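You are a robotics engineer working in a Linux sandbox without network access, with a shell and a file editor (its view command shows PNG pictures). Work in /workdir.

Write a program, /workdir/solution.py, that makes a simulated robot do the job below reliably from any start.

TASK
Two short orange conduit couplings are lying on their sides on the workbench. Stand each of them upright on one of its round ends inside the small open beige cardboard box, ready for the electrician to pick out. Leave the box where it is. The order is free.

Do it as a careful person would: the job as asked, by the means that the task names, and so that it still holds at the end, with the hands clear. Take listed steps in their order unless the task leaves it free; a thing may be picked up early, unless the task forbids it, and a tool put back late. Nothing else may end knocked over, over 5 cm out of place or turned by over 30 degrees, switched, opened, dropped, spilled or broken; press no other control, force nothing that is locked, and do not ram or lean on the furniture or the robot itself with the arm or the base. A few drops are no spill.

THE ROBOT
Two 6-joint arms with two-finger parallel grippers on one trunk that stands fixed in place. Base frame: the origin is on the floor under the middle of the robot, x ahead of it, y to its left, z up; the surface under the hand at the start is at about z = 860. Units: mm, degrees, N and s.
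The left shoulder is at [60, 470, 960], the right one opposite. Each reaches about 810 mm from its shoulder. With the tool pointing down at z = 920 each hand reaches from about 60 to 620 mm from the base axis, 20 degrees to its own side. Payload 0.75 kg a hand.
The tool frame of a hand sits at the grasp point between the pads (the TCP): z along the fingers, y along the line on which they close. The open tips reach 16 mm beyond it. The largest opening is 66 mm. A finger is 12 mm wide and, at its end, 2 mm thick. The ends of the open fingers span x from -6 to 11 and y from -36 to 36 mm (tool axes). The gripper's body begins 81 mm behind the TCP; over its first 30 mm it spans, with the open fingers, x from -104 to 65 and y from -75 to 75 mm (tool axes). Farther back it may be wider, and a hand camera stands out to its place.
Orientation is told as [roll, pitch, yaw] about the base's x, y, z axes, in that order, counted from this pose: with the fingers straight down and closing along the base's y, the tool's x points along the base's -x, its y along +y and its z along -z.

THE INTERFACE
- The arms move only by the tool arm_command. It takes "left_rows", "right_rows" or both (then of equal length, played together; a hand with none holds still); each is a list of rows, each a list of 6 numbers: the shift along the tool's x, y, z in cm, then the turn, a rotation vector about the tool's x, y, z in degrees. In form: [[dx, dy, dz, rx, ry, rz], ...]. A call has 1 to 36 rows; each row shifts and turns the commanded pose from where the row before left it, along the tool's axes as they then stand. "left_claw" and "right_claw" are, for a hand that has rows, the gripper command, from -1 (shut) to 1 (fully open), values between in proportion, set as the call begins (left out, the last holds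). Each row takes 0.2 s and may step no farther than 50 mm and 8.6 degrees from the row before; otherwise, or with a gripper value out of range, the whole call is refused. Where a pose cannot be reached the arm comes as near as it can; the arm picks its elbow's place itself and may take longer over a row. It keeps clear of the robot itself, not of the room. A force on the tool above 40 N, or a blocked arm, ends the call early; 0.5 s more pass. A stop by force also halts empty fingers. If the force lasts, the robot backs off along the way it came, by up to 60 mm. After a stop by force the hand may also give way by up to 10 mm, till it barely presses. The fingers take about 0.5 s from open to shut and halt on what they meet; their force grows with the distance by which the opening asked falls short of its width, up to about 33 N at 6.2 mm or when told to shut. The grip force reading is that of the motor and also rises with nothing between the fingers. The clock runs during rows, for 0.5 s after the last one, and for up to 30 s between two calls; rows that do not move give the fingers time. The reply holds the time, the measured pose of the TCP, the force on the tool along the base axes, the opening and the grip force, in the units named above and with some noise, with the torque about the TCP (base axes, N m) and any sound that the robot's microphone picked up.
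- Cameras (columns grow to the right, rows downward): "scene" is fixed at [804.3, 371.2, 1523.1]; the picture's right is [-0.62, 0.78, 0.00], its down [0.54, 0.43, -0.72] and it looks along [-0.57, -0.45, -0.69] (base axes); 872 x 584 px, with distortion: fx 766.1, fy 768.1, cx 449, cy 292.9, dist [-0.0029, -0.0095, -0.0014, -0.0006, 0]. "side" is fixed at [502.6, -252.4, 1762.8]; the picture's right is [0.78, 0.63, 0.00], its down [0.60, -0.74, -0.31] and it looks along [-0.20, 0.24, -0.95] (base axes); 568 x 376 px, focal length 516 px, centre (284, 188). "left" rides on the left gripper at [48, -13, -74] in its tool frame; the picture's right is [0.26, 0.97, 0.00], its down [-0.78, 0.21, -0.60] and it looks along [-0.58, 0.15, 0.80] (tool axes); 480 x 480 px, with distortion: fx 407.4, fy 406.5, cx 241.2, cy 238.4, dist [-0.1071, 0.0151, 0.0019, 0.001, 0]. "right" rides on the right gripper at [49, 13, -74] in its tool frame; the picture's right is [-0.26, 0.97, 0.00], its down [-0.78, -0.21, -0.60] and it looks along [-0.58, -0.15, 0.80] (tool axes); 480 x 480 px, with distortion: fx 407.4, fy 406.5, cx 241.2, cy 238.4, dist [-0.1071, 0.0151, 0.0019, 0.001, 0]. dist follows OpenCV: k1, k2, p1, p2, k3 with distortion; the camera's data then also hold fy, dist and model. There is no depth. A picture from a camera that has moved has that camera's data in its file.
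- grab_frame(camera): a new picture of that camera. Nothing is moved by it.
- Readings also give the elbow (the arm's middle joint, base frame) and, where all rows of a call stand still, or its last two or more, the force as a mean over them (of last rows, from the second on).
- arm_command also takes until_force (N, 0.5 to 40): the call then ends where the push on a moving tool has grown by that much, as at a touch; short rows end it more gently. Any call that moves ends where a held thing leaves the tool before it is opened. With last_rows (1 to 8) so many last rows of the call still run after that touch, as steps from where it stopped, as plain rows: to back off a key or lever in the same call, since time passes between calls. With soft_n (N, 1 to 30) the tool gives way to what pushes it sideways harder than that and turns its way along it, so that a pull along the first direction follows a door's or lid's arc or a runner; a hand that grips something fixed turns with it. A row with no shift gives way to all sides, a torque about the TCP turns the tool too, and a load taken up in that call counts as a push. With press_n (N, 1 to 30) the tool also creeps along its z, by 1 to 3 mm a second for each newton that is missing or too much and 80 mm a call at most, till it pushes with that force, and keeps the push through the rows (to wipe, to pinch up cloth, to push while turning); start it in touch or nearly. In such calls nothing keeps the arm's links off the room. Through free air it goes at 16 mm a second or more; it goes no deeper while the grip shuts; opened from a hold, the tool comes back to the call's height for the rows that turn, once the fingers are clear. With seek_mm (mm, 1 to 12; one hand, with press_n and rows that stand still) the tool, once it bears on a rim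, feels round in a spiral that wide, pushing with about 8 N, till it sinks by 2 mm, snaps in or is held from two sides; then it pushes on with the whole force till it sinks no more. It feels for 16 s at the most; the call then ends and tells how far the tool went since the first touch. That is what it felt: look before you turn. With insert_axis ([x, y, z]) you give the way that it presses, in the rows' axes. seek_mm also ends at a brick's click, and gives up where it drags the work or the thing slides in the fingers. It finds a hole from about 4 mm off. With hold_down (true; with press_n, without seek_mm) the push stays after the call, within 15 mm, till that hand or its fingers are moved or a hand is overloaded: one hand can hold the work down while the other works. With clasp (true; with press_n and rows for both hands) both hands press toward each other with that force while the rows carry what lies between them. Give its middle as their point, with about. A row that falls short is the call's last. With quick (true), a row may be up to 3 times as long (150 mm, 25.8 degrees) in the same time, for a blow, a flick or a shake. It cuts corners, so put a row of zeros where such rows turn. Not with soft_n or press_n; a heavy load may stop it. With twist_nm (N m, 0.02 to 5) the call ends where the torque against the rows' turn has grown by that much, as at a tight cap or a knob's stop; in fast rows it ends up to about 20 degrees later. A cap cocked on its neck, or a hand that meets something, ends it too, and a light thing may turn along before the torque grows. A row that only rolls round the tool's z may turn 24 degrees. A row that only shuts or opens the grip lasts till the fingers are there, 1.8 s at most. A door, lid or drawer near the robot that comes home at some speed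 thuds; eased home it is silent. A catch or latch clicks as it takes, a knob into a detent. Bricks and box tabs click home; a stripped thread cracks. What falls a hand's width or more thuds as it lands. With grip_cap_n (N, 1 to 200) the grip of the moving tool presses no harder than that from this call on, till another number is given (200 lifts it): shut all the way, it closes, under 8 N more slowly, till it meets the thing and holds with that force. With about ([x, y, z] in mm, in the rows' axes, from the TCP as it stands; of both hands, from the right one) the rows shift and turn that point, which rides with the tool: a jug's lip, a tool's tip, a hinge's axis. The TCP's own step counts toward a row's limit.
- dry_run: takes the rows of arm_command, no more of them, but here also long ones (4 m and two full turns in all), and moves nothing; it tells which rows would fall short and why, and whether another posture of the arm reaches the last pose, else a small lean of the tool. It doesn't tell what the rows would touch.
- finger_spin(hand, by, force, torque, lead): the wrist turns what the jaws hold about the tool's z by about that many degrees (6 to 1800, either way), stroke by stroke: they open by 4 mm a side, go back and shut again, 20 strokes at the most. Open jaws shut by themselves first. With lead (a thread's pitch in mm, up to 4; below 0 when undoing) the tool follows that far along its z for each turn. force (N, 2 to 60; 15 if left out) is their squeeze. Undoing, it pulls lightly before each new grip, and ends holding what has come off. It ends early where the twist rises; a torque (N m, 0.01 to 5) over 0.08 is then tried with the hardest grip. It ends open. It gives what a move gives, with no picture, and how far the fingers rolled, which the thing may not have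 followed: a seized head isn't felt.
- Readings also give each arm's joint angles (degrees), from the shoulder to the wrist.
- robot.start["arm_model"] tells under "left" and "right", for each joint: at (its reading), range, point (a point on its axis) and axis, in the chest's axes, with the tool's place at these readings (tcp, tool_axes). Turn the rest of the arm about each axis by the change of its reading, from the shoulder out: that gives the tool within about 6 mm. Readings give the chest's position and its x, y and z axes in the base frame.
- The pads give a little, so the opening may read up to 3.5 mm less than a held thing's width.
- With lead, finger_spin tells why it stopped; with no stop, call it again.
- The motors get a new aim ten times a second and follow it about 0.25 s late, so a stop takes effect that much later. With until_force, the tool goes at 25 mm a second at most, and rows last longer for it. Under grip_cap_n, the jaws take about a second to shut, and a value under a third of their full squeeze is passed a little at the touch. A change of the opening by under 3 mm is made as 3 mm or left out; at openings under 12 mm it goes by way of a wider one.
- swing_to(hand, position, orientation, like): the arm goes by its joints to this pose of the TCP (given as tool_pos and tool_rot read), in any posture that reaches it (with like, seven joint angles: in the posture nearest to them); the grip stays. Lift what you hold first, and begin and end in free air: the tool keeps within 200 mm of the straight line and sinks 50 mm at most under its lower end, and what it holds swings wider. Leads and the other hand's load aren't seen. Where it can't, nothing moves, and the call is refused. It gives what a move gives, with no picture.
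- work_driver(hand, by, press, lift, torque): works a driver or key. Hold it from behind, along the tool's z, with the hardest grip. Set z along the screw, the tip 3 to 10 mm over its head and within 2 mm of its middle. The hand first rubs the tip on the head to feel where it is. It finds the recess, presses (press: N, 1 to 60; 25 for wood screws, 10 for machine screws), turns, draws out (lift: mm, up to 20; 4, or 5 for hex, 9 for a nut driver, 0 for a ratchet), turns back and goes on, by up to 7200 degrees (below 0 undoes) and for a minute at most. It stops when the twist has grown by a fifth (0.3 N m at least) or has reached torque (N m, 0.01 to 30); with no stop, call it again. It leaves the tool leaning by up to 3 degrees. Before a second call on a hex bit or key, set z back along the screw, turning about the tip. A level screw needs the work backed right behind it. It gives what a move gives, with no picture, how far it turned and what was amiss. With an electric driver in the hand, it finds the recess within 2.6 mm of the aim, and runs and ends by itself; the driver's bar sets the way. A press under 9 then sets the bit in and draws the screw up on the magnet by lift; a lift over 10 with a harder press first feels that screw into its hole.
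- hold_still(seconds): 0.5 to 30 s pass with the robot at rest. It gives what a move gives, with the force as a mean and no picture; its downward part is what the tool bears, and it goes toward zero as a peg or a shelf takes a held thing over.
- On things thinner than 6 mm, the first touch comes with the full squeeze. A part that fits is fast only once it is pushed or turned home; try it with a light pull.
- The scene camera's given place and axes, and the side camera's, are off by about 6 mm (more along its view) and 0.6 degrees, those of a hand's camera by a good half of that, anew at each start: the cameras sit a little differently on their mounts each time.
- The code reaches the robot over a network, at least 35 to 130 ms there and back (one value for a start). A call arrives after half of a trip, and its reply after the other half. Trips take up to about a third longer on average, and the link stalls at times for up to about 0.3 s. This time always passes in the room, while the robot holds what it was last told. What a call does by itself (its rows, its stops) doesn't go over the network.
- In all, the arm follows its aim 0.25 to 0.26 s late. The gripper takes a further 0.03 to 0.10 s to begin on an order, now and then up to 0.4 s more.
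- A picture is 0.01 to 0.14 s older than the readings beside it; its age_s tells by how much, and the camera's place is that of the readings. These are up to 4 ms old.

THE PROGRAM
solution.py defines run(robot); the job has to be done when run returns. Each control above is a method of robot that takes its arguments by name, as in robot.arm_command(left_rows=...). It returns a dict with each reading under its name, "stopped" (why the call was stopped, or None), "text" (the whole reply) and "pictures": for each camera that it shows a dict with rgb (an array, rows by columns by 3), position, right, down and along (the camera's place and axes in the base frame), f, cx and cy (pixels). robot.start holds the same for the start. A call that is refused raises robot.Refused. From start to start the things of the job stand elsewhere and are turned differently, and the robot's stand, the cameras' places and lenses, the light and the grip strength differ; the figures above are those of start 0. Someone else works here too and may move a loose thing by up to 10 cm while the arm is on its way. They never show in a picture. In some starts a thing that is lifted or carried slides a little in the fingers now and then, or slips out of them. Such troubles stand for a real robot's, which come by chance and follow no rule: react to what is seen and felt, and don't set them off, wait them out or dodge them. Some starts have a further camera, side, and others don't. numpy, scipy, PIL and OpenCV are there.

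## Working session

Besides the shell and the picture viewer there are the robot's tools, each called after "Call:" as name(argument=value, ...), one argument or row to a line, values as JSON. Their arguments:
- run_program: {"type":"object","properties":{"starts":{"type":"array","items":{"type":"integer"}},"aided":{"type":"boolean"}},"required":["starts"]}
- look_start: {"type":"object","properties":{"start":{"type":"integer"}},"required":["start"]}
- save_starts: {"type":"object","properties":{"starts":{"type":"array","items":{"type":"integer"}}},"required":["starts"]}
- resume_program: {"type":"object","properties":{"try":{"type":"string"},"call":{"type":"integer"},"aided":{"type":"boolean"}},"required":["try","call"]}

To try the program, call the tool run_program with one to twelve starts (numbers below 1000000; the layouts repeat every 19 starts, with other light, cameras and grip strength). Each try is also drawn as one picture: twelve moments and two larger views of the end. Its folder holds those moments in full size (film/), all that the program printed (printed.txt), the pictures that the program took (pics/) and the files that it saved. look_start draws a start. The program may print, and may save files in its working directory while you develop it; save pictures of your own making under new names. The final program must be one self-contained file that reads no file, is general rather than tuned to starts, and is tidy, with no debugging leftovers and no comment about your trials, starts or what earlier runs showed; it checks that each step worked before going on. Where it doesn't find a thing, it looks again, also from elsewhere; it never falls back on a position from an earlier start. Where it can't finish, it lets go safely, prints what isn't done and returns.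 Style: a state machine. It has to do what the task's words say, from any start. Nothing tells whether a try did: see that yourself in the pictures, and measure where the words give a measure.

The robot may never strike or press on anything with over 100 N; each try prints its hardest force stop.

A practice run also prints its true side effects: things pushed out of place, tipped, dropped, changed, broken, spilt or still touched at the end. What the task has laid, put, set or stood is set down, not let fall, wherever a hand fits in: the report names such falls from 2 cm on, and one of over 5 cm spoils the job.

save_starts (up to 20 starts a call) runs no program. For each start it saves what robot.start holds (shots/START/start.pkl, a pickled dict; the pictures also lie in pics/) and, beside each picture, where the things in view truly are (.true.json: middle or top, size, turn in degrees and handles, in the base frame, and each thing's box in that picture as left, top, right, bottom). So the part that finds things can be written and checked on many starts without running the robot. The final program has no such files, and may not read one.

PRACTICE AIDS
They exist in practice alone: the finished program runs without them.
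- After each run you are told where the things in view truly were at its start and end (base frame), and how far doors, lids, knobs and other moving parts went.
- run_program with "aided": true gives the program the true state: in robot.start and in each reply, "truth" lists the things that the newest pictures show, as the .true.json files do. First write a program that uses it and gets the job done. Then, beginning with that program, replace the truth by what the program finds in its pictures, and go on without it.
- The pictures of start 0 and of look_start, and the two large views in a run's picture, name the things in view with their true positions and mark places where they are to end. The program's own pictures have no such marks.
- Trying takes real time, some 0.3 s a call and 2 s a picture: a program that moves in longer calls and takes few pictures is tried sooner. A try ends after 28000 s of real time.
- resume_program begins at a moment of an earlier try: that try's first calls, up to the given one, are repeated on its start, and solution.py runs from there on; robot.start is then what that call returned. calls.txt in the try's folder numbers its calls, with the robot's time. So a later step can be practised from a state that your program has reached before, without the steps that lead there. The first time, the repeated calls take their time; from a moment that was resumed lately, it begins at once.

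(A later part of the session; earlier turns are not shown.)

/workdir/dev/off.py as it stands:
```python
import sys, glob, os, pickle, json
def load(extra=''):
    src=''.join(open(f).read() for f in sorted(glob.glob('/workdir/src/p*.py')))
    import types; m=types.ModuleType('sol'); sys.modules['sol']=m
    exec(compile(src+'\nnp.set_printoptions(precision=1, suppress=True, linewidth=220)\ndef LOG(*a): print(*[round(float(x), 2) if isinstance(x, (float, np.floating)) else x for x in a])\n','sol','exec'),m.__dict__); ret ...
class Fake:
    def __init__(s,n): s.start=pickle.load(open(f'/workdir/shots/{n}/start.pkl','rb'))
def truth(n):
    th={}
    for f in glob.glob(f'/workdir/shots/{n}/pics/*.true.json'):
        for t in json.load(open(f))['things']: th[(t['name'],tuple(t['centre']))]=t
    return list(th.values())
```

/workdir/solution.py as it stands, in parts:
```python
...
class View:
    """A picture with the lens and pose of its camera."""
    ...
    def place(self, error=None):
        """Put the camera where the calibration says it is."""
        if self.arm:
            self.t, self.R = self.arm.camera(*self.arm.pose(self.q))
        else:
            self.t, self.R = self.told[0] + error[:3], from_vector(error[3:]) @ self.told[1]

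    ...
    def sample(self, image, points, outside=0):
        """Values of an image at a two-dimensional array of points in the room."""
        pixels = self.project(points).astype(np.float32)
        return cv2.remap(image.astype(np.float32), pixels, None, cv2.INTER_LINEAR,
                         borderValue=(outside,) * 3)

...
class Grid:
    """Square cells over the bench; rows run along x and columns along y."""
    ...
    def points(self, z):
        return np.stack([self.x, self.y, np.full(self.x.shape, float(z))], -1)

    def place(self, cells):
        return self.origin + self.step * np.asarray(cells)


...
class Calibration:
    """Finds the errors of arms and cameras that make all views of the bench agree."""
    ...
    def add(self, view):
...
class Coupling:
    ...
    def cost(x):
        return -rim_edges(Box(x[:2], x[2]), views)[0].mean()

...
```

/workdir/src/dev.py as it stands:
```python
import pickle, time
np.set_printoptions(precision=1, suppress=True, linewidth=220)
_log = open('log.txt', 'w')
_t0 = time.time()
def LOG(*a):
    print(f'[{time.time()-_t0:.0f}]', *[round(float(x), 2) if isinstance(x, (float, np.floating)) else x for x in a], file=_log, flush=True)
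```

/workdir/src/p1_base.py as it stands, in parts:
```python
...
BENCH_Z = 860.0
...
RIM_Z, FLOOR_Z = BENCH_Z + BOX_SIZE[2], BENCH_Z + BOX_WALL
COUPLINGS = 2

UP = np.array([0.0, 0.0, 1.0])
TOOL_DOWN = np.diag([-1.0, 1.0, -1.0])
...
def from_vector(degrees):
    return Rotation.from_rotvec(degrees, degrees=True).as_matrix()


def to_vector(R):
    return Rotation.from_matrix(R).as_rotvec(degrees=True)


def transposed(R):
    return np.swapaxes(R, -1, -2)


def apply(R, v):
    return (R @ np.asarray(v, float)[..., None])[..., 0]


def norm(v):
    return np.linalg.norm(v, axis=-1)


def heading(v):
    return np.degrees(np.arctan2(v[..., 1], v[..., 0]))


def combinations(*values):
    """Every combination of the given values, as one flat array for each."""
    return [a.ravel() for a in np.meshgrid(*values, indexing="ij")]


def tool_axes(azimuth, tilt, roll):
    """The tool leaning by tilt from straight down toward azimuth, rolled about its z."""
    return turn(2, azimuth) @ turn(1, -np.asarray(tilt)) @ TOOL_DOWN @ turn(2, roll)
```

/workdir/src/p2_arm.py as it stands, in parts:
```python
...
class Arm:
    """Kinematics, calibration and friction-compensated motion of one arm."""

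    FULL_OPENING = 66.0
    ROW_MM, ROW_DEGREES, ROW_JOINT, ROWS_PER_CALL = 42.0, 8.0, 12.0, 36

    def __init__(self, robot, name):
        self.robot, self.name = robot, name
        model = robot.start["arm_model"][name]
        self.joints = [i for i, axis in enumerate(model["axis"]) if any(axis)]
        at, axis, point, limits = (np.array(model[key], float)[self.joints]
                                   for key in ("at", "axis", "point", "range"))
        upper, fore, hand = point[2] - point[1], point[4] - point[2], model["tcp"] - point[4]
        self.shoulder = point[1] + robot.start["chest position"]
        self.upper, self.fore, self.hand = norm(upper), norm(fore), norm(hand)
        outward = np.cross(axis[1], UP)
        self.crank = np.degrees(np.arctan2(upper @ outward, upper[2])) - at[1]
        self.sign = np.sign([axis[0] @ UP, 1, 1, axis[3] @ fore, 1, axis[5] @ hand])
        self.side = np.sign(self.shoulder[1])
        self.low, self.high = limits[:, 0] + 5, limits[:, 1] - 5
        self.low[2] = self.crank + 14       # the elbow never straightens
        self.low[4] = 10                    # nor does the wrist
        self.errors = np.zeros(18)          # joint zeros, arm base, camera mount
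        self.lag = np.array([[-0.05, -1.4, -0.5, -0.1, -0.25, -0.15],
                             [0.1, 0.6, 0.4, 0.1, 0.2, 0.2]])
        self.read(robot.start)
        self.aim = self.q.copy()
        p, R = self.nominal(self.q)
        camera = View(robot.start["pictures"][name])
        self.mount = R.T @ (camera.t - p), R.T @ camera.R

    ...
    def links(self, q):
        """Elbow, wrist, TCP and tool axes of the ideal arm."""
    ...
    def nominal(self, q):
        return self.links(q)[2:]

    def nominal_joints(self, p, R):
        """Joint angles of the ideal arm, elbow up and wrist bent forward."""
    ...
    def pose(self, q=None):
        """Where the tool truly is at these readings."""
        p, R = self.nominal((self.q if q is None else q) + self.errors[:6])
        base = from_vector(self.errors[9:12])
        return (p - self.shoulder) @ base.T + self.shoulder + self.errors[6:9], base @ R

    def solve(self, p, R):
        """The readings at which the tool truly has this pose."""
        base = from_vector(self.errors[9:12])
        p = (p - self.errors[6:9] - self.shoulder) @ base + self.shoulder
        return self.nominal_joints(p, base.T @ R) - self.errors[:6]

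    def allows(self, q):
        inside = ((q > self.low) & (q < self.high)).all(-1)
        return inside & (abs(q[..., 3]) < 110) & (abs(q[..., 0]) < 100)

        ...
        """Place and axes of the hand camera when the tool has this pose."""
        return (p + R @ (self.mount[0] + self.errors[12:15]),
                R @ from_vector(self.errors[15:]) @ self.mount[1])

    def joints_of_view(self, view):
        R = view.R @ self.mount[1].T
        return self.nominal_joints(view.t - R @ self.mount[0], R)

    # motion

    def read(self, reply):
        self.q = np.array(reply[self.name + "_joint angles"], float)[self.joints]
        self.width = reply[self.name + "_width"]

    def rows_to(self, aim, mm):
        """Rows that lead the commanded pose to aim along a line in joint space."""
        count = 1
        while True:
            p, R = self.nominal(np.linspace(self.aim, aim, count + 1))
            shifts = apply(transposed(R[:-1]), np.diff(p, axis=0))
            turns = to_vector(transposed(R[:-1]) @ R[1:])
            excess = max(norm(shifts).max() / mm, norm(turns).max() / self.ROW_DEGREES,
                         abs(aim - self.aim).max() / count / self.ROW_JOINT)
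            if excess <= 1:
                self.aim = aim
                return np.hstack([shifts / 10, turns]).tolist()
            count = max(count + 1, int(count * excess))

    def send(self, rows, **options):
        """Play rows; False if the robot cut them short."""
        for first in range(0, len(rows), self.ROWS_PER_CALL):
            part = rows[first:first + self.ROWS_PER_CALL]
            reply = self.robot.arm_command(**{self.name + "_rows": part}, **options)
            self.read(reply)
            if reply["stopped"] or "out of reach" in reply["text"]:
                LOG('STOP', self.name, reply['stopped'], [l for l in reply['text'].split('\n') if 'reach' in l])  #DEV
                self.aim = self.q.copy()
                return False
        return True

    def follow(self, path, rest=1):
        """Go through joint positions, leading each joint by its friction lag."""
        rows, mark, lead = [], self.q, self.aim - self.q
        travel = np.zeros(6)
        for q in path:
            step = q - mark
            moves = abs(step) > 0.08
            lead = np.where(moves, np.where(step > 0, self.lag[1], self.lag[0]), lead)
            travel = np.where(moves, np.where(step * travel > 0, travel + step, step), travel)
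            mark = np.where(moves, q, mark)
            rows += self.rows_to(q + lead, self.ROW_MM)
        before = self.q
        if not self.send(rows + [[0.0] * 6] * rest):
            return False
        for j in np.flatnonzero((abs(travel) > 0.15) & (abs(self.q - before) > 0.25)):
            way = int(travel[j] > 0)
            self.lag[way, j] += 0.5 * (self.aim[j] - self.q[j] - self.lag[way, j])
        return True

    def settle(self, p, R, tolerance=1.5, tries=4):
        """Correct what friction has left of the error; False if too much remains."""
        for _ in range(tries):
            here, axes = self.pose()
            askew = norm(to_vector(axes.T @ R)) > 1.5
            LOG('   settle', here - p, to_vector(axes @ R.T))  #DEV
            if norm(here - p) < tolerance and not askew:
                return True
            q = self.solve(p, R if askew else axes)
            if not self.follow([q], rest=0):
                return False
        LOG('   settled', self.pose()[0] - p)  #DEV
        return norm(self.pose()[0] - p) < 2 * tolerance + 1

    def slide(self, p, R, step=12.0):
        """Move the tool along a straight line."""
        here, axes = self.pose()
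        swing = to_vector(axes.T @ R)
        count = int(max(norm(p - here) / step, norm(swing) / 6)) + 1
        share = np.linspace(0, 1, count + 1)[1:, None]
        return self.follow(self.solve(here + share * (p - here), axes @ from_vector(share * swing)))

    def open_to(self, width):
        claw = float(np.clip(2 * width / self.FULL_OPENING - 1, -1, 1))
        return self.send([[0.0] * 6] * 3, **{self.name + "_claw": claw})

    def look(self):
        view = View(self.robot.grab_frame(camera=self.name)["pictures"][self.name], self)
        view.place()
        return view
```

```bash
cd /workdir; cat > dev/fr2.py <<'EOF'
import sys; sys.path.insert(0,'dev')
from off import *
m=load(); np=m.np
np.set_printoptions(precision=2)
for n in (2,12,5):
    D=pickle.load(open(f'runs/007_start{n}/fr.pkl','rb'))
    for name in ('left','right'):
      A=m.Arm(Fake(n),name)
      dd=[x for x in D if x['arm']==name and x['ok']]
      for d in (dd[1:36],dd[36:]):
        q=np.array([x['q'] for x in d]); e=np.array([x['aim']-x['q'] for x in d]); dq=np.array([x['q']-x['q0'] for x in d])
        s=np.sign(dq)
        el,wr,tcp,R=A.links(q)
        h=np.stack([np.cos(np.radians(q[:,0]*A.sign[0])),np.sin(np.radians(q[:,0]*A.sign[0])),0*q[:,0]],1)
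        lev=lambda P,O:((P-O)*h).sum(1)/500
        hand=(wr+tcp)/2
        out=[]
        for j in range(6):
            k=abs(dq[:,j])>0.5
            g={1:lev(hand,A.shoulder)}.get(j,0*q[:,0])
            X=np.stack([np.ones(len(q)),s[:,j],g,g*s[:,j]],1)[k]
            c=np.linalg.lstsq(X,e[k,j],rcond=None)[0]; r=e[k,j]-X@c
            out.append(f'{c[:2] if j!=1 else c} {r.std():.2f}')
        print(n,name[0],*out)
EOF
python3 dev/fr2.py
```

```text
2 l [-0.04  0.16] 0.10 [ 0.13  0.43 -1.44  0.61] 0.14 [-0.39  0.45] 0.19 [0.04 0.17] 0.20 [-0.03  0.22] 0.17 [0.   0.22] 0.22
2 l [0.   0.13] 0.09 [ 0.31  0.3  -1.56  0.81] 0.15 [-0.5  0.5] 0.27 [0.11 0.15] 0.17 [-0.    0.35] 0.23 [0.01 0.18] 0.16
2 r [-0.02  0.12] 0.10 [ 0.07  0.19 -1.32  0.96] 0.09 [-0.62  0.59] 0.29 [-0.14  0.2 ] 0.24 [0.01 0.29] 0.28 [0.1  0.26] 0.26
2 r [-0.04  0.09] 0.10 [ 0.33  0.26 -1.85  0.85] 0.11 [-0.29  0.56] 0.19 [0.11 0.06] 0.29 [-0.08  0.34] 0.22 [-0.02  0.28] 0.26
12 l [-0.08  0.09] 0.10 [ 0.13  0.04 -1.49  1.2 ] 0.12 [-0.43  0.44] 0.29 [0.12 0.18] 0.26 [-0.02  0.23] 0.21 [-0.14  0.2 ] 0.24
12 l [-0.05  0.13] 0.15 [ 0.5   0.69 -1.99  0.48] 0.17 [-0.25  0.51] 0.31 [0.08 0.14] 0.18 [-0.13  0.22] 0.26 [-0.01  0.16] 0.22
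12 r [-0.07  0.16] 0.10 [-0.   -0.16 -1.49  1.33] 0.16 [-0.33  0.55] 0.35 [-0.03  0.18] 0.22 [-0.11  0.31] 0.29 [-0.01  0.26] 0.26
12 r [-0.04  0.16] 0.08 [ 0.05  0.1  -1.44  1.09] 0.18 [-0.35  0.5 ] 0.28 [0.07 0.17] 0.25 [-0.02  0.27] 0.22 [0.02 0.23] 0.27
5 l [0.   0.18] 0.15 [ 0.16 -0.05 -1.59  1.28] 0.20 [-0.35  0.5 ] 0.32 [0.06 0.08] 0.23 [-0.02  0.35] 0.21 [-0.05  0.17] 0.33
5 l [0.12 0.16] 0.23 [ 0.49  0.4  -1.96  0.72] 0.25 [-0.29  0.41] 0.34 [0.04 0.1 ] 0.19 [-0.16  0.22] 0.30 [0.12 0.15] 0.28
5 r [0.07 0.14] 0.15 [ 1.37  0.15 -2.98  0.99] 0.21 [-0.21  0.46] 0.54 [-0.09  0.16] 0.20 [-0.16  0.27] 0.31 [0.07 0.22] 0.33
5 r [0.01 0.2 ] 0.27 [-0.02  0.38 -1.36  0.74] 0.20 [-0.17  0.4 ] 0.40 [-0.04  0.14] 0.32 [-0.23  0.24] 0.28 [0.08 0.21] 0.41
```

```bash
cd /workdir; cat > dev/fr3.py <<'EOF'
import sys; sys.path.insert(0,'dev')
from off import *
m=load(); np=m.np
np.set_printoptions(precision=2)
n,name=int(sys.argv[1]),sys.argv[2]
D=pickle.load(open(f'runs/007_start{n}/fr.pkl','rb'))
A=m.Arm(Fake(n),name)
d=[x for x in D if x['arm']==name and x['ok']]
q=np.array([x['q'] for x in d]); e=np.array([x['aim']-x['q'] for x in d]); dq=np.array([x['q']-x['q0'] for x in d])
s=np.sign(dq)*(abs(dq)>.3)
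el,wr,tcp,R=A.links(q)
g=m.norm(((wr+tcp)/2-A.shoulder)[:,:2])/500
cen=np.zeros_like(e); cen[:,1]=.2-1.6*g; cen[:,2]=-.38
b=np.tile([.14,0,.5,.15,.27,.21],(len(e),1)); b[:,1]=.2+.95*g
r=e-cen-s*b
p,R=A.nominal(q+cen+s*b); p2,R2=A.nominal(q+e)
for i in range(36): print(d[i]['kind'].ljust(4),''.join('-0+'[int(x)+1] for x in s[i]),r[i],np.round(p2[i]-p[i],1),np.round(m.to_vector(R2[i]@R[i].T),1))
EOF
python3 dev/fr3.py 5 right
```

```text
park --+0-- [-0.16  0.24 -0.32  0.1   0.27  0.21] [ 0.5 -0.   0.9] [ 0.   0.2 -0.4]
far  ++---+ [ 0.11 -0.03 -0.23  0.   -0.03  0.21] [-0.1  1.4  2.2] [ 0.3 -0.2 -0. ]
down 0++--+ [ 0.25  0.06  0.07 -0.45 -0.1   0.32] [-1.   1.6 -0.6] [-0.1 -0.1  0.2]
a    +-++++ [ 0.21  0.15  0.27 -0.65 -0.54  0.52] [-0.5  1.6 -1.9] [-0.  -0.3  0.2]
b    -+---- [-0.01  0.16  0.07 -0.55 -0.4   0.34] [ 1.   0.3 -0.8] [-0.1 -0.3  0.1]
up   00-++- [-0.15 -0.89  0.27  0.   -0.47 -0.07] [-0.4 -1.6  7.7] [ 0.7 -0.8  0. ]
far  ++-++- [ 0.1  -0.07  0.32 -0.14 -0.15  0.07] [-0.7 -0.1 -1.2] [-0.1 -0.   0. ]
down 0++0-0 [ 0.34 -0.28  0.36 -0.18 -0.01  0.48] [-2.9  0.4  0.3] [-0.   0.  -0.1]
a    +-+--+ [ 0.3  -0.41  0.86 -0.23 -0.61  0.17] [-2.6 -0.  -1.2] [ 0.  -0.2  0.2]
b    -+-++- [-0.02  0.01  0.06 -0.03  0.05 -0.01] [-0.1 -0.5 -0.5] [-0.1  0.1 -0. ]
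up   00-0+- [-0.26  0.82  0.02  0.21 -0.15 -0.13] [ 2.4  0.5 -7.2] [-0.4  0.6 -0.1]
far  ++-++- [ 0.1  -0.16  0.23 -0.08 -0.17 -0.09] [-0.7  0.   0.1] [ 0.  -0.1  0.2]
down 00+0-0 [ 0.24  0.89 -0.18 -0.06  0.    0.19] [-0.6  2.3 -6.4] [-0.6  0.4  0.1]
a    --+-+- [ 0.28  0.01  0.12 -0.01 -0.24  0.5 ] [-1.5  1.7 -0.7] [ 0.1 -0.  -0.2]
b    ++-+-+ [ 0.2   0.02 -0.08 -0.01  0.1   0.18] [-1.4  0.9  0.3] [-0.  0.  0.]
up   00-0+0 [ 0.24  1.11 -0.17  0.17  0.13  0.2 ] [-0.9  3.2 -8.4] [-0.8  0.8  0.1]
far  -+-+-+ [ 0.02 -0.2   0.48  0.11 -0.12  0.07] [-1.2 -0.2 -0.9] [ 0.   0.2 -0.1]
down 00++-- [-0.02  0.69  0.19  0.14 -0.23  0.25] [ 0.6  0.5 -7.7] [-0.2  0.8 -0.3]
a    --++-+ [ 0.12 -0.41  0.39 -0.06 -0.23  0.03] [-1.4  0.1  1.7] [ 0.1 -0.2  0. ]
b    +0--+- [ 0.14  1.29 -0.51 -0.16  0.33  0.45] [ 0.9  1.8 -9.9] [-0.6  1.  -0.1]
up   00--++ [ 0.08  1.5  -1.52 -0.09  0.84  0.27] [ 2.7  2.7 -6. ] [-0.5  0.7  0.1]
far  +---+- [-0.   -0.27  1.35  0.02 -0.31 -0.33] [-1.7 -2.5 -4.9] [-0.6  0.4  0.3]
down 0-+0-0 [ 0.14 -0.12  0.16 -0.03 -0.15 -0.16] [-1.   0.5  0.1] [ 0.1 -0.1  0.3]
a    +-+++- [-0.1   0.2  -0.14  0.12 -0.39 -0.35] [ 1.4  1.5 -0.8] [ 0.3 -0.1  0.2]
b    -+---+ [-0.02 -0.04  0.36 -0.08 -0.45  0.23] [ 0.5 -0.1 -1.5] [ 0.1 -0.1 -0.2]
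up   0+-0+0 [ 0.04 -0.61  1.15 -0.23 -0.71  0.16] [-0.5 -1.7 -0.9] [ 0.  -0.3 -0.1]
far  -+---- [ 0.17 -0.69  0.99  0.01  0.04  0.23] [-3.8 -0.2  0.3] [-0.   0.3 -0. ]
down 00+--+ [ 0.03  0.12  0.3   0.02 -0.11  0.17] [-0.6  0.1 -3.1] [-0.   0.3 -0.1]
a    --+--+ [ 0.27 -0.27  0.8  -0.38 -0.61  0.37] [-1.5  1.6 -1.4] [-0.1 -0.2  0.2]
b    ++-++- [ 0.19 -0.02  0.2  -0.18 -0.05  0.39] [-0.9  1.1 -0.8] [-0.  -0.  -0.1]
up   0+-++- [ 0.33 -0.39  1.19 -0.29 -0.8   0.53] [-1.9  2.2 -2.5] [-0.  -0.2  0.1]
far  +-+--+ [-0.27  0.06 -0.28  0.18 -0.34 -0.49] [2.  0.7 1.4] [ 0.2 -0.2  0.3]
down 00+--+ [-0.23  0.92 -0.47  0.21 -0.09 -0.54] [ 2.5  1.6 -4. ] [-0.5  0.3  0.2]
a    --+--- [-0.19  0.12 -0.57  0.01  0.31 -0.62] [ 2.2 -0.   2.5] [-0.3 -0.2  0.1]
b    ++-+++ [-0.07 -0.11 -0.17  0.01 -0.03 -0.44] [0.7 0.2 1.9] [-0.  -0.2  0.3]
up   00-++- [ 0.07 -1.17  0.22 -0.12 -0.08 -0.17] [-1.6 -1.8  7.5] [ 0.7 -0.7  0.3]
```

```bash
cd /workdir; python3 - <<'EOF'
s=open('src/p2_arm.py').read()
a=s.index("        self.lag = np.array"); b=s.index("        p, R = self.nominal(self.q)\n        camera")
s=s[:a]+"""        self.read(robot.start)
        self.aim = self.q.copy()            # the commanded pose, as joint angles
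        self.trim = np.zeros(6)             # lag that the friction model has missed
"""+s[b:]
s=s.replace("""        self.joints = [i for i, axis in enumerate(model["axis"]) if any(axis)]
        at, axis, point, limits = (np.array(model[key], float)[self.joints]""","""        self.joints = np.any(model["axis"], axis=1)
        at, axis, point, limits = (np.array(model[key], float)[self.joints]""")
a=s.index("    # motion")
s=s[:a]+'''    # motion

    def read(self, reply):
        R = Rotation.from_euler("xyz", reply[self.name + "_tool_rot"], degrees=True).as_matrix()
        self.q = self.nominal_joints(np.array(reply[self.name + "_tool_pos"]), R @ TOOL_DOWN)
        self.width = reply[self.name + "_width"]

    def lead(self, q, way):
        """How far the command must lie ahead of joints that turn this way (-1, 0 or 1)."""
        _, wrist, tcp, _ = self.links(q)
        load = norm(((wrist + tcp) / 2 - self.shoulder)[:2]) / 500
        sag = np.array([0, 0.2 - 1.6 * load, -0.38, 0, 0, 0])
        friction = np.array([0.13, 0.2 + 0.92 * load, 0.48, 0.15, 0.26, 0.2])
        return sag + way * friction + self.trim

    def anchor(self):
        """Make the commanded pose known again, without moving."""
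        self.trim = np.zeros(6)
        self.aim = self.q + self.lead(self.q, 0)
        p, R = self.nominal(self.aim)
        like = np.zeros(len(self.joints))
        like[self.joints] = self.q
        angles = Rotation.from_matrix(R @ TOOL_DOWN).as_euler("xyz", degrees=True)
        try:
            self.read(self.robot.swing_to(hand=self.name, position=p.tolist(),
                                          orientation=angles.tolist(), like=like.tolist()))
        except self.robot.Refused as why:
            LOG('REFUSED', why)  #DEV
            self.aim = self.q.copy()

    def rows_to(self, aim):
        """Rows that lead the commanded pose to aim along a line in joint space."""
        count = 1
        while True:
            p, R = self.nominal(np.linspace(self.aim, aim, count + 1))
            shifts = apply(transposed(R[:-1]), np.diff(p, axis=0))
            turns = to_vector(transposed(R[:-1]) @ R[1:])
            excess = max(norm(shifts).max() / self.ROW_MM, norm(turns).max() / self.ROW_DEGREES,
                         abs(aim - self.aim).max() / count / self.ROW_JOINT)
            if excess <= 1:
                self.aim = aim
                return np.hstack([shifts / 10, turns]).tolist()
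            count = max(count + 1, int(count * excess))

    def send(self, rows, **options):
        """Play rows; False if the robot cut them short."""
        for first in range(0, len(rows), self.ROWS_PER_CALL):
            part = rows[first:first + self.ROWS_PER_CALL]
            reply = self.robot.arm_command(**{self.name + "_rows": part}, **options)
            self.read(reply)
            if reply["stopped"] or "out of reach" in reply["text"]:
                LOG('STOP', self.name, reply['stopped'], [l for l in reply['text'].split('\\n') if 'reach' in l], self.q, self.width)  #DEV
                self.anchor()
                return False
        return True

    def follow(self, path):
        """Go through joint positions, leading each joint by its lag."""
        self.trim = self.trim * np.exp(-abs(path[-1] - self.q).max() / 40)
        rows, mark = [], self.q
        for q in path:
            way = np.sign(q - mark) * (abs(q - mark) > 0.07)
            mark = np.where(way, q, mark)
            rows += self.rows_to(q + self.lead(q, way))
        if not self.send(rows + [self.STILL]):
            return False
        self.trim = np.clip(self.trim + 0.6 * abs(way) * (path[-1] - self.q), -0.8, 0.8)
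        return True

    def slide(self, p, R, step=10.0):
        """Move the tool along a straight line."""
        here, axes = self.pose()
        swing = to_vector(axes.T @ R)
        count = int(max(norm(p - here) / step, norm(swing) / 6)) + 1
        share = np.linspace(0, 1, count + 1)[1:, None]
        return self.follow(self.solve(here + share * (p - here), axes @ from_vector(share * swing)))

    def settle(self, p, R, tolerance=1.2, weights=(1, 1, 0.5)):
        """Correct what friction has left of the error; False if too much remains."""
        for _ in range(5):
            here, axes = self.pose()
            askew = norm(to_vector(axes.T @ R)) > 1.2
            LOG('   settle', here - p, to_vector(axes @ R.T))  #DEV
            if norm((here - p) * weights) < tolerance and not askew:
                return True
            if not self.follow([self.solve(p, R if askew else axes)]):
                return False
        LOG('   settled', self.pose()[0] - p)  #DEV
        return norm((self.pose()[0] - p) * weights) < 2 * tolerance + 1

    def open_to(self, width):
        claw = float(np.clip(2 * width / FULL_OPENING - 1, -1, 1))
        return self.send([self.STILL] * 3, **{self.name + "_claw": claw})

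    def grip(self):
        return self.send([self.STILL] * 5, grip_cap_n=GRIP_FORCE, **{self.name + "_claw": -1.0})

    def look(self):
        view = View(self.robot.grab_frame(camera=self.name)["pictures"][self.name], self)
        view.place()
        return view

    # shape

    def shape(self, opening):
        """Balls (centres in the tool frame, radii) that outline the hand; fingers come first."""
        z = np.array([16, 12, 8, 4, 0, -4, -8, -12, -17, -23, -30, -38, -47, -57, -68])
        stations = [-70, -55, -30, -10, 0, 10, 16]
        half = np.interp(z, stations, [32, 32, 23, 14, 10, 7, 6])
        middle = np.interp(z, stations, [0, 0, 0, 1, 2, 3, 3])
        thick = np.interp(z, stations, [30, 30, 25, 15, 9.5, 4.5, 2])
        fingers = [np.column_stack([middle + edge * half, side * (opening / 2 + back * thick), z])
                   for side in (-1, 1) for edge in (-1, 1) for back in (0, 1)]
        rail = [(x, y, -90, 17) for x in (-20, 20) for y in (-60, -36, -12, 12, 36, 60)]
        housing = [(x, y, z, 17) for x, z in ((-94, -111), (-94, -132), (-68, -108), (-45, -105))
                   for y in (-12, 12)]
        camera = [(*(self.mount[0] + [3, 0, -9]), 16)]
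        wrist = [(-5, 0, -125, 42), (0, 0, -165, 42), (0, 0, -200, 48)]
        body = np.array(rail + housing + camera + wrist, float)
        return (np.vstack(fingers + [body[:, :3]]),
                np.append(np.zeros(len(fingers) * len(z)), body[:, 3]))


'''
s=s.replace("""    FULL_OPENING = 66.0
    ROW_MM, ROW_DEGREES, ROW_JOINT, ROWS_PER_CALL = 42.0, 8.0, 12.0, 36
""","""    ROW_MM, ROW_DEGREES, ROW_JOINT, ROWS_PER_CALL = 45.0, 8.3, 12.0, 36
    STILL = [0.0] * 6
    PARKED = np.array([20.0, -35.0, 115.0, 0.0, 95.0, 0.0])
""")
open('src/p2_arm.py','w').write(s)
s=open('src/p1_base.py').read()
s=s.replace("COUPLINGS = 2\n","COUPLINGS = 2\nFULL_OPENING, GRIP_FORCE = 66.0, 20.0\n")
open('src/p1_base.py','w').write(s)
EOF
cat > dev/e6.py <<'EOF'
def low(arm, q):
    pts, rad = arm.shape(66)
    p, R = arm.pose(q)
    return ((p[:, None] + pts @ transposed(R))[..., 2] - rad).min(1)

def travel(arm, goal):
    line = np.linspace(arm.q, goal, 12)
    lifts = np.arange(0, 40, 1.0)
    q = line[:, None] - lifts[:, None] * np.eye(6)[1]
    ok = low(arm, q.reshape(-1, 6)).reshape(12, -1) > 955
    need = lifts[ok.argmax(1)]
    if need.max() == 0: return arm.follow([goal])
    return arm.follow(list(line - need[:, None] * np.eye(6)[1])[1:] + [goal])

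def viewpoint(arm, target, cost):
    az, tilt, roll, dist = combinations(heading(target - arm.shoulder) + np.arange(-60, 61, 15), np.arange(0, 61, 10), np.arange(-180, 180, 15), [200, 240, 280, 320, 370])
    R = tool_axes(az, tilt, roll); d = R @ arm.mount[1][:, 2]
    p = target - d * dist[:, None] - R @ arm.mount[0]
    q = arm.solve(p, R)
    ok = arm.allows(q) & (d[:, 2] < -0.6) & (q[:, 0] > 12)
    q, d, dist = q[ok], d[ok], dist[ok]
    ok = low(arm, q) > 965
    c = np.where(ok, cost(q, d, dist), np.inf)
    return q[c.argmin()] if ok.any() else None

def run(robot):
    arms = [Arm(robot, 'left'), Arm(robot, 'right')]
    for a in arms:
        a.anchor(); a.follow([np.append(a.q[0], a.PARKED[1:]), a.PARKED])
    pics = []
    def grab(name, arm=None):
        r = robot.grab_frame(camera=name); pic = r['pictures'][name]
        pics.append((name, pic, r['truth']))
        v = View(pic, arm)
        if arm: v.place()
        return v
    scene = grab('scene')
    C = Calibration(arms); C.add(scene)
    grid = Grid(5.0); P = grid.points(BENCH_Z)
    wood = cv2.erode((scene.sample(scene.wood, P) > 0.9).astype(np.uint8), np.ones((5, 5))) > 0
    for a in arms:
        r = norm((P - a.shoulder)[..., :2])
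        near = P[wood & (r < 720) & (abs(P[..., 1]) < 400)]
        mid = near.mean(0); cov = np.cov(near[:, :2].T); w, vec = np.linalg.eigh(cov)
        way = np.append(vec[:, 1] * np.sign(vec[1, 1]) * a.side * np.sqrt(w[1]), 0)
        LOG(a.name, len(near), mid, way)
        for q3, q5, dd, k in [(0, 140, 320, 1), (-35, 90, 240, 0), (35, 30, 320, -1), (-30, -30, 240, 1), (35, -90, 320, 0), (-20, -140, 280, -1)]:
            q = viewpoint(a, mid + k * way, lambda q, d, s: abs(q[:, 3] - q3) + .5 * abs(q[:, 5] - q5) + 40 * d[:, 2] + abs(s - dd) * .2)
            if q is None: LOG('none'); continue
            travel(a, q); LOG(q, a.q - q); C.add(grab(a.name, a))
        travel(a, a.PARKED)
    C.solve()
    pickle.dump(dict(pics=pics, start={k: v for k, v in robot.start.items()}, x=np.concatenate([a.errors for a in arms] + [C.scene_error]), agreeing=C.agreeing), open('survey.pkl', 'wb'))
    a = arms[0]
    for p, o in [([420, 60, 1020], (-50, 10, 0)), ([540, 20, 1010], (-40, 40, 0))]:
        p = np.array(p, float); R = tool_axes(*o)
        travel(a, a.solve(p, R)); LOG('above'); a.settle(p, R)
        a.slide(p - [0, 0, 45], R); LOG('down'); a.settle(p - [0, 0, 45], R)
        a.slide(p - [0, 0, 51], R); LOG('last', a.pose()[0] - p + [0, 0, 51])
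        a.slide(p, R); LOG('up', a.pose()[0] - p)
EOF
cat src/p*.py src/dev.py dev/e6.py > solution.py; python3 -c "import ast;ast.parse(open('solution.py').read())"
```

```text
(no output)
```

Call:
run_program(
  starts=[0,2,5,6,8,12],
  aided=true,
)

```text
start 0: the program ran to its end; ended at 85 s after 45 calls; force stops 0; side effects: none; picture: runs/008_start0/film.png
truly, at the start (base frame, mm): conduit coupling middle [423.0, -236.0, 873.0], turned -9.0 degrees; small open box middle [502.0, -5.0, 885.0], turned -106.0 degrees; conduit coupling middle [469.0, 181.0, 873.0], turned 95.0 degrees; cordless drill direction switch middle [520.0, -75.0, 896.0], turned to 0.0 degrees (shut 0.0, open 40.0); cordless drill middle [527.0, -174.0, 891.0], turned 0.0 degrees; cordless drill trigger middle [558.0, -170.0, 891.0], slid to -0.0 (shut 0.0, open 7.0); battery pack middle [524.0, -285.0, 891.0], turned 0.0 degrees; battery charger middle [400.0, -390.0, 889.0], turned -180.0 degrees; cordless drill chuck middle [615.0, -120.0, 891.0], turned to 0.0 degrees (shut 0.0, open 360.0); pack one charge check button middle [579.0, -286.0, 879.0], slid to -0.0 (shut 0.0, open 4.0)
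truly, at the end (base frame, mm): conduit coupling middle [423.0, -236.0, 873.0], turned -9.0 degrees; small open box middle [502.0, -5.0, 885.0], turned -106.0 degrees; conduit coupling middle [469.0, 181.0, 873.0], turned 95.0 degrees; cordless drill direction switch middle [520.0, -75.0, 896.0], turned to 0.0 degrees (shut 0.0, open 40.0); cordless drill chuck middle [615.0, -120.0, 891.0], turned to 0.0 degrees (shut 0.0, open 360.0); battery charger plug middle [325.0, -588.0, 1020.0], turned -180.0 degrees; glue block middle [670.0, -75.0, 875.0], turned 0.0 degrees; cordless drill middle [527.0, -174.0, 891.0], turned 0.0 degrees; cordless drill trigger middle [558.0, -170.0, 891.0], slid to -0.0 (shut 0.0, open 7.0); battery charger middle [400.0, -390.0, 889.0], turned -180.0 degrees; battery charger cord middle [348.0, -542.0, 894.0]; impact driver direction switch middle [800.0, -75.0, 896.0], turned to 0.0 degrees (shut 0.0, open 40.0); battery pack middle [524.0, -285.0, 891.0], turned 0.0 degrees; pack one charge check button middle [579.0, -286.0, 879.0], slid to -0.0 (shut 0.0, open 4.0); impact driver middle [814.0, -174.0, 891.0], turned 0.0 degrees; impact driver trigger middle [838.0, -170.0, 891.0], slid to -0.0 (shut 0.0, open 7.0)
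truly, parts that move: cordless drill direction switch turns from 0 (shut) to 40 (open) degrees: 0 at the start, 0 to 0 on the way, 0 at the end; cordless drill trigger slides from 0 (shut) to 7 (open) mm: -0 at the start, -0 to -0 on the way, -0 at the end; cordless drill chuck turns from 0 (shut) to 360 (open) degrees: 0 at the start, 0 to 0 on the way, 0 at the end; pack one charge check button slides from 0 (shut) to 4 (open) mm: -0 at the start, -0 to -0 on the way, -0 at the end; impact driver direction switch turns from 0 (shut) to 40 (open) degrees: 0 at the start, 0 to 0 on the way, 0 at the end; brad nailer trigger slides from 0 (shut) to 7 (open) mm: -0 at the start, -0 to -0 on the way, -0 at the end; impact driver trigger slides from 0 (shut) to 7 (open) mm: -0 at the start, -0 to -0 on the way, -0 at the end

start 2: the program ran to its end; ended at 79 s after 42 calls; force stops 0; side effects: none; picture: runs/008_start2/film.png
truly, at the start (base frame, mm): conduit coupling middle [602.0, -209.0, 873.0], turned 45.0 degrees; small open box middle [532.0, 61.0, 885.0], turned 164.0 degrees; conduit coupling middle [656.0, 166.0, 873.0], turned 51.0 degrees
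truly, at the end (base frame, mm): conduit coupling middle [602.0, -209.0, 873.0], turned 45.0 degrees; small open box middle [532.0, 61.0, 885.0], turned 164.0 degrees; conduit coupling middle [656.0, 166.0, 873.0], turned 51.0 degrees; cordless drill direction switch middle [668.0, -4.0, 896.0], turned to 0.0 degrees (shut 0.0, open 40.0); cordless drill middle [744.0, -69.0, 891.0], turned 45.0 degrees; cordless drill chuck middle [767.0, 32.0, 891.0], turned to 0.0 degrees (shut 0.0, open 360.0); cordless drill trigger middle [763.0, -44.0, 891.0], slid to -0.0 (shut 0.0, open 7.0); glue block middle [759.0, 117.0, 875.0], turned 45.0 degrees; battery pack middle [820.0, -150.0, 891.0], turned 45.0 degrees; impact driver direction switch middle [866.0, 194.0, 896.0], turned to 0.0 degrees (shut 0.0, open 40.0); impact driver middle [946.0, 134.0, 891.0], turned 45.0 degrees; battery charger middle [806.0, -311.0, 889.0], turned -135.0 degrees
truly, parts that move: cordless drill direction switch turns from 0 (shut) to 40 (open) degrees: 0 at the start, 0 to 0 on the way, 0 at the end; cordless drill chuck turns from 0 (shut) to 360 (open) degrees: 0 at the start, 0 to 0 on the way, 0 at the end; impact driver direction switch turns from 0 (shut) to 40 (open) degrees: 0 at the start, 0 to 0 on the way, 0 at the end; cordless drill trigger slides from 0 (shut) to 7 (open) mm: -0 at the start, -0 to -0 on the way, -0 at the end; impact driver chuck turns from 0 (shut) to 360 (open) degrees: 0 at the start, 0 to 0 on the way, 0 at the end; impact driver trigger slides from 0 (shut) to 7 (open) mm: -0 at the start, -0 to -0 on the way, -0 at the end; brad nailer trigger slides from 0 (shut) to 7 (open) mm: -0 at the start, -0 to -0 on the way, -0 at the end

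start 5: the program ran to its end; ended at 83 s after 46 calls; force stops 0; side effects: none; picture: runs/008_start5/film.png
truly, at the start (base frame, mm): conduit coupling middle [377.0, -86.0, 873.0], turned -89.0 degrees; small open box middle [380.0, 36.0, 885.0], turned -160.0 degrees; conduit coupling middle [500.0, 153.0, 873.0], turned -105.0 degrees; cordless drill direction switch middle [520.0, -75.0, 896.0], turned to 0.0 degrees (shut 0.0, open 40.0); cordless drill middle [527.0, -174.0, 891.0], turned 0.0 degrees; cordless drill trigger middle [558.0, -170.0, 891.0], slid to -0.0 (shut 0.0, open 7.0); battery charger middle [400.0, -390.0, 889.0], turned -180.0 degrees; battery pack middle [524.0, -285.0, 891.0], turned 0.0 degrees; cordless drill chuck middle [615.0, -120.0, 891.0], turned to 0.0 degrees (shut 0.0, open 360.0)
truly, at the end (base frame, mm): conduit coupling middle [377.0, -86.0, 873.0], turned -89.0 degrees; small open box middle [380.0, 36.0, 885.0], turned -160.0 degrees; conduit coupling middle [500.0, 153.0, 873.0], turned -105.0 degrees; cordless drill direction switch middle [520.0, -75.0, 896.0], turned to 0.0 degrees (shut 0.0, open 40.0); glue block middle [670.0, -17.0, 875.0], turned 0.0 degrees; cordless drill chuck middle [615.0, -120.0, 891.0], turned to 0.0 degrees (shut 0.0, open 360.0); cordless drill middle [527.0, -174.0, 891.0], turned 0.0 degrees; cordless drill trigger middle [558.0, -170.0, 891.0], slid to -0.0 (shut 0.0, open 7.0); battery charger middle [400.0, -390.0, 889.0], turned -180.0 degrees; battery charger cord middle [348.0, -542.0, 894.0]; impact driver direction switch middle [800.0, -75.0, 896.0], turned to 0.0 degrees (shut 0.0, open 40.0); battery pack middle [524.0, -285.0, 891.0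], turned 0.0 degrees; impact driver middle [814.0, -174.0, 891.0], turned 0.0 degrees; impact driver trigger middle [838.0, -170.0, 891.0], slid to -0.0 (shut 0.0, open 7.0); impact driver chuck middle [888.0, -120.0, 891.0], turned to 0.0 degrees (shut 0.0, open 360.0); battery pack middle [804.0, -285.0, 891.0], turned 0.0 degrees
truly, parts that move: cordless drill direction switch turns from 0 (shut) to 40 (open) degrees: 0 at the start, 0 to 0 on the way, 0 at the end; cordless drill trigger slides from 0 (shut) to 7 (open) mm: -0 at the start, -0 to -0 on the way, -0 at the end; cordless drill chuck turns from 0 (shut) to 360 (open) degrees: 0 at the start, 0 to 0 on the way, 0 at the end; impact driver direction switch turns from 0 (shut) to 40 (open) degrees: 0 at the start, 0 to 0 on the way, 0 at the end; impact driver trigger slides from 0 (shut) to 7 (open) mm: -0 at the start, -0 to -0 on the way, -0 at the end; impact driver chuck turns from 0 (shut) to 360 (open) degrees: 0 at the start, 0 to 0 on the way, 0 at the end

start 6: the program ran to its end; ended at 82 s after 45 calls; force stops 0; side effects: none; picture: runs/008_start6/film.png
truly, at the start (base frame, mm): conduit coupling middle [318.0, -122.0, 873.0], turned 146.0 degrees; small open box middle [327.0, 40.0, 885.0], turned 155.0 degrees; conduit coupling middle [675.0, 92.0, 873.0], turned 70.0 degrees; cordless drill direction switch middle [520.0, -125.0, 896.0], turned to 0.0 degrees (shut 0.0, open 40.0); cordless drill middle [527.0, -224.0, 891.0], turned 0.0 degrees; cordless drill trigger middle [558.0, -220.0, 891.0], slid to -0.0 (shut 0.0, open 7.0); battery pack middle [524.0, -335.0, 891.0], turned 0.0 degrees; cordless drill chuck middle [615.0, -170.0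, 891.0], turned to 0.0 degrees (shut 0.0, open 360.0); battery charger middle [400.0, -440.0, 889.0], turned -180.0 degrees; pack one charge check button middle [579.0, -336.0, 879.0], slid to -0.0 (shut 0.0, open 4.0)
truly, at the end (base frame, mm): conduit coupling middle [318.0, -122.0, 873.0], turned 146.0 degrees; small open box middle [327.0, 40.0, 885.0], turned 155.0 degrees; conduit coupling middle [675.0, 92.0, 873.0], turned 70.0 degrees; cordless drill direction switch middle [520.0, -125.0, 896.0], turned to 0.0 degrees (shut 0.0, open 40.0); glue block middle [670.0, -96.0, 875.0], turned 0.0 degrees; cordless drill chuck middle [615.0, -170.0, 891.0], turned to 0.0 degrees (shut 0.0, open 360.0); battery charger plug middle [325.0, -638.0, 1020.0], turned -180.0 degrees; cordless drill middle [527.0, -224.0, 891.0], turned 0.0 degrees; battery charger middle [400.0, -440.0, 889.0], turned -180.0 degrees; cordless drill trigger middle [558.0, -220.0, 891.0], slid to -0.0 (shut 0.0, open 7.0); battery charger cord middle [348.0, -592.0, 894.0]; impact driver direction switch middle [800.0, -125.0, 896.0], turned to 0.0 degrees (shut 0.0, open 40.0); battery pack middle [524.0, -335.0, 891.0], turned 0.0 degrees; impact driver middle [814.0, -224.0, 891.0], turned 0.0 degrees; pack one charge check button middle [579.0, -336.0, 879.0], slid to -0.0 (shut 0.0, open 4.0); impact driver trigger middle [838.0, -220.0, 891.0], slid to -0.0 (shut 0.0, open 7.0)
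truly, parts that move: cordless drill direction switch turns from 0 (shut) to 40 (open) degrees: 0 at the start, 0 to 0 on the way, 0 at the end; cordless drill trigger slides from 0 (shut) to 7 (open) mm: -0 at the start, -0 to -0 on the way, -0 at the end; cordless drill chuck turns from 0 (shut) to 360 (open) degrees: 0 at the start, 0 to 0 on the way, 0 at the end; pack one charge check button slides from 0 (shut) to 4 (open) mm: -0 at the start, -0 to -0 on the way, -0 at the end; impact driver direction switch turns from 0 (shut) to 40 (open) degrees: 0 at the start, 0 to 0 on the way, 0 at the end; brad nailer trigger slides from 0 (shut) to 7 (open) mm: -0 at the start, -0 to -0 on the way, -0 at the end; nailer safety nose slides from 0 (shut) to 6 (open) mm: -0 at the start, -0 to -0 on the way, -0 at the end; impact driver trigger slides from 0 (shut) to 7 (open) mm: -0 at the start, -0 to -0 on the way, -0 at the end

start 8: the program ran to its end; ended at 77 s after 45 calls; force stops 0; side effects: none; picture: runs/008_start8/film.png
truly, at the start (base frame, mm): conduit coupling middle [404.0, -325.0, 873.0], turned -4.0 degrees; small open box middle [329.0, -160.0, 885.0], turned 130.0 degrees; conduit coupling middle [553.0, -47.0, 873.0], turned 57.0 degrees; battery charger middle [400.0, -440.0, 889.0], turned -180.0 degrees; battery pack middle [524.0, -335.0, 891.0], turned 0.0 degrees; cordless drill middle [527.0, -224.0, 891.0], turned 0.0 degrees; battery charger cord middle [348.0, -592.0, 894.0]; cordless drill trigger middle [558.0, -220.0, 891.0], slid to -0.0 (shut 0.0, open 7.0); cordless drill direction switch middle [520.0, -125.0, 896.0], turned to 0.0 degrees (shut 0.0, open 40.0)
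truly, at the end (base frame, mm): conduit coupling middle [404.0, -325.0, 873.0], turned -4.0 degrees; small open box middle [329.0, -160.0, 885.0], turned 130.0 degrees; conduit coupling middle [553.0, -47.0, 873.0], turned 57.0 degrees; cordless drill direction switch middle [520.0, -125.0, 896.0], turned to 0.0 degrees (shut 0.0, open 40.0); cordless drill chuck middle [615.0, -170.0, 891.0], turned to 0.0 degrees (shut 0.0, open 360.0); glue block middle [670.0, -135.0, 875.0], turned 0.0 degrees; cordless drill middle [527.0, -224.0, 891.0], turned 0.0 degrees; cordless drill trigger middle [558.0, -220.0, 891.0], slid to -0.0 (shut 0.0, open 7.0); battery charger middle [400.0, -440.0, 889.0], turned -180.0 degrees; battery charger cord middle [348.0, -592.0, 894.0]; impact driver direction switch middle [800.0, -125.0, 896.0], turned to 0.0 degrees (shut 0.0, open 40.0); battery pack middle [524.0, -335.0, 891.0], turned 0.0 degrees; impact driver middle [814.0, -224.0, 891.0], turned 0.0 degrees; impact driver trigger middle [838.0, -220.0, 891.0], slid to -0.0 (shut 0.0, open 7.0); impact driver chuck middle [888.0, -170.0, 891.0], turned to 0.0 degrees (shut 0.0, open 360.0)
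truly, parts that move: cordless drill trigger slides from 0 (shut) to 7 (open) mm: -0 at the start, -0 to -0 on the way, -0 at the end; cordless drill direction switch turns from 0 (shut) to 40 (open) degrees: 0 at the start, 0 to 0 on the way, 0 at the end; cordless drill chuck turns from 0 (shut) to 360 (open) degrees: 0 at the start, 0 to 0 on the way, 0 at the end; impact driver direction switch turns from 0 (shut) to 40 (open) degrees: 0 at the start, 0 to 0 on the way, 0 at the end; pack one charge check button slides from 0 (shut) to 4 (open) mm: -0 at the start, -0 to -0 on the way, -0 at the end; brad nailer trigger slides from 0 (shut) to 7 (open) mm: -0 at the start, -0 to -0 on the way, -0 at the end; nailer safety nose slides from 0 (shut) to 6 (open) mm: -0 at the start, -0 to -0 on the way, -0 at the end; impact driver trigger slides from 0 (shut) to 7 (open) mm: -0 at the start, -0 to -0 on the way, -0 at the end

start 12: the program ran to its end; ended at 81 s after 45 calls; force stops 0; side effects: none; picture: runs/008_start12/film.png
truly, at the start (base frame, mm): conduit coupling middle [602.0, 52.0, 873.0], turned 98.0 degrees; small open box middle [429.0, 198.0, 885.0], turned 115.0 degrees; conduit coupling middle [591.0, 237.0, 873.0], turned 158.0 degrees; battery charger plug middle [425.0, -538.0, 1020.0], turned -180.0 degrees; battery charger cord middle [448.0, -492.0, 894.0]; battery charger middle [500.0, -340.0, 889.0], turned -180.0 degrees; cordless drill direction switch middle [620.0, -25.0, 896.0], turned to 0.0 degrees (shut 0.0, open 40.0)
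truly, at the end (base frame, mm): conduit coupling middle [602.0, 52.0, 873.0], turned 98.0 degrees; small open box middle [429.0, 198.0, 885.0], turned 115.0 degrees; conduit coupling middle [591.0, 237.0, 873.0], turned 158.0 degrees; cordless drill direction switch middle [620.0, -25.0, 896.0], turned to 0.0 degrees (shut 0.0, open 40.0); cordless drill middle [627.0, -124.0, 891.0], turned 0.0 degrees; cordless drill trigger middle [658.0, -120.0, 891.0], slid to -0.0 (shut 0.0, open 7.0); cordless drill chuck middle [715.0, -70.0, 891.0], turned to 0.0 degrees (shut 0.0, open 360.0); battery charger plug middle [425.0, -538.0, 1020.0], turned -180.0 degrees; battery pack middle [624.0, -235.0, 891.0], turned 0.0 degrees; glue block middle [770.0, 150.0, 875.0], turned 0.0 degrees; battery charger cord middle [448.0, -492.0, 894.0]; battery charger middle [500.0, -340.0, 889.0], turned -180.0 degrees; impact driver direction switch middle [900.0, -25.0, 896.0], turned to 0.0 degrees (shut 0.0, open 40.0); impact driver middle [914.0, -124.0, 891.0], turned 0.0 degrees; brad nailer middle [750.0, -369.0, 891.0], turned 0.0 degrees; brad nailer trigger middle [758.0, -350.0, 891.0], slid to -0.0 (shut 0.0, open 7.0)
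truly, parts that move: cordless drill direction switch turns from 0 (shut) to 40 (open) degrees: 0 at the start, 0 to 0 on the way, 0 at the end; cordless drill chuck turns from 0 (shut) to 360 (open) degrees: 0 at the start, 0 to 0 on the way, 0 at the end; cordless drill trigger slides from 0 (shut) to 7 (open) mm: -0 at the start, -0 to -0 on the way, -0 at the end; impact driver direction switch turns from 0 (shut) to 40 (open) degrees: 0 at the start, 0 to 0 on the way, 0 at the end; brad nailer trigger slides from 0 (shut) to 7 (open) mm: -0 at the start, -0 to -0 on the way, -0 at the end
```

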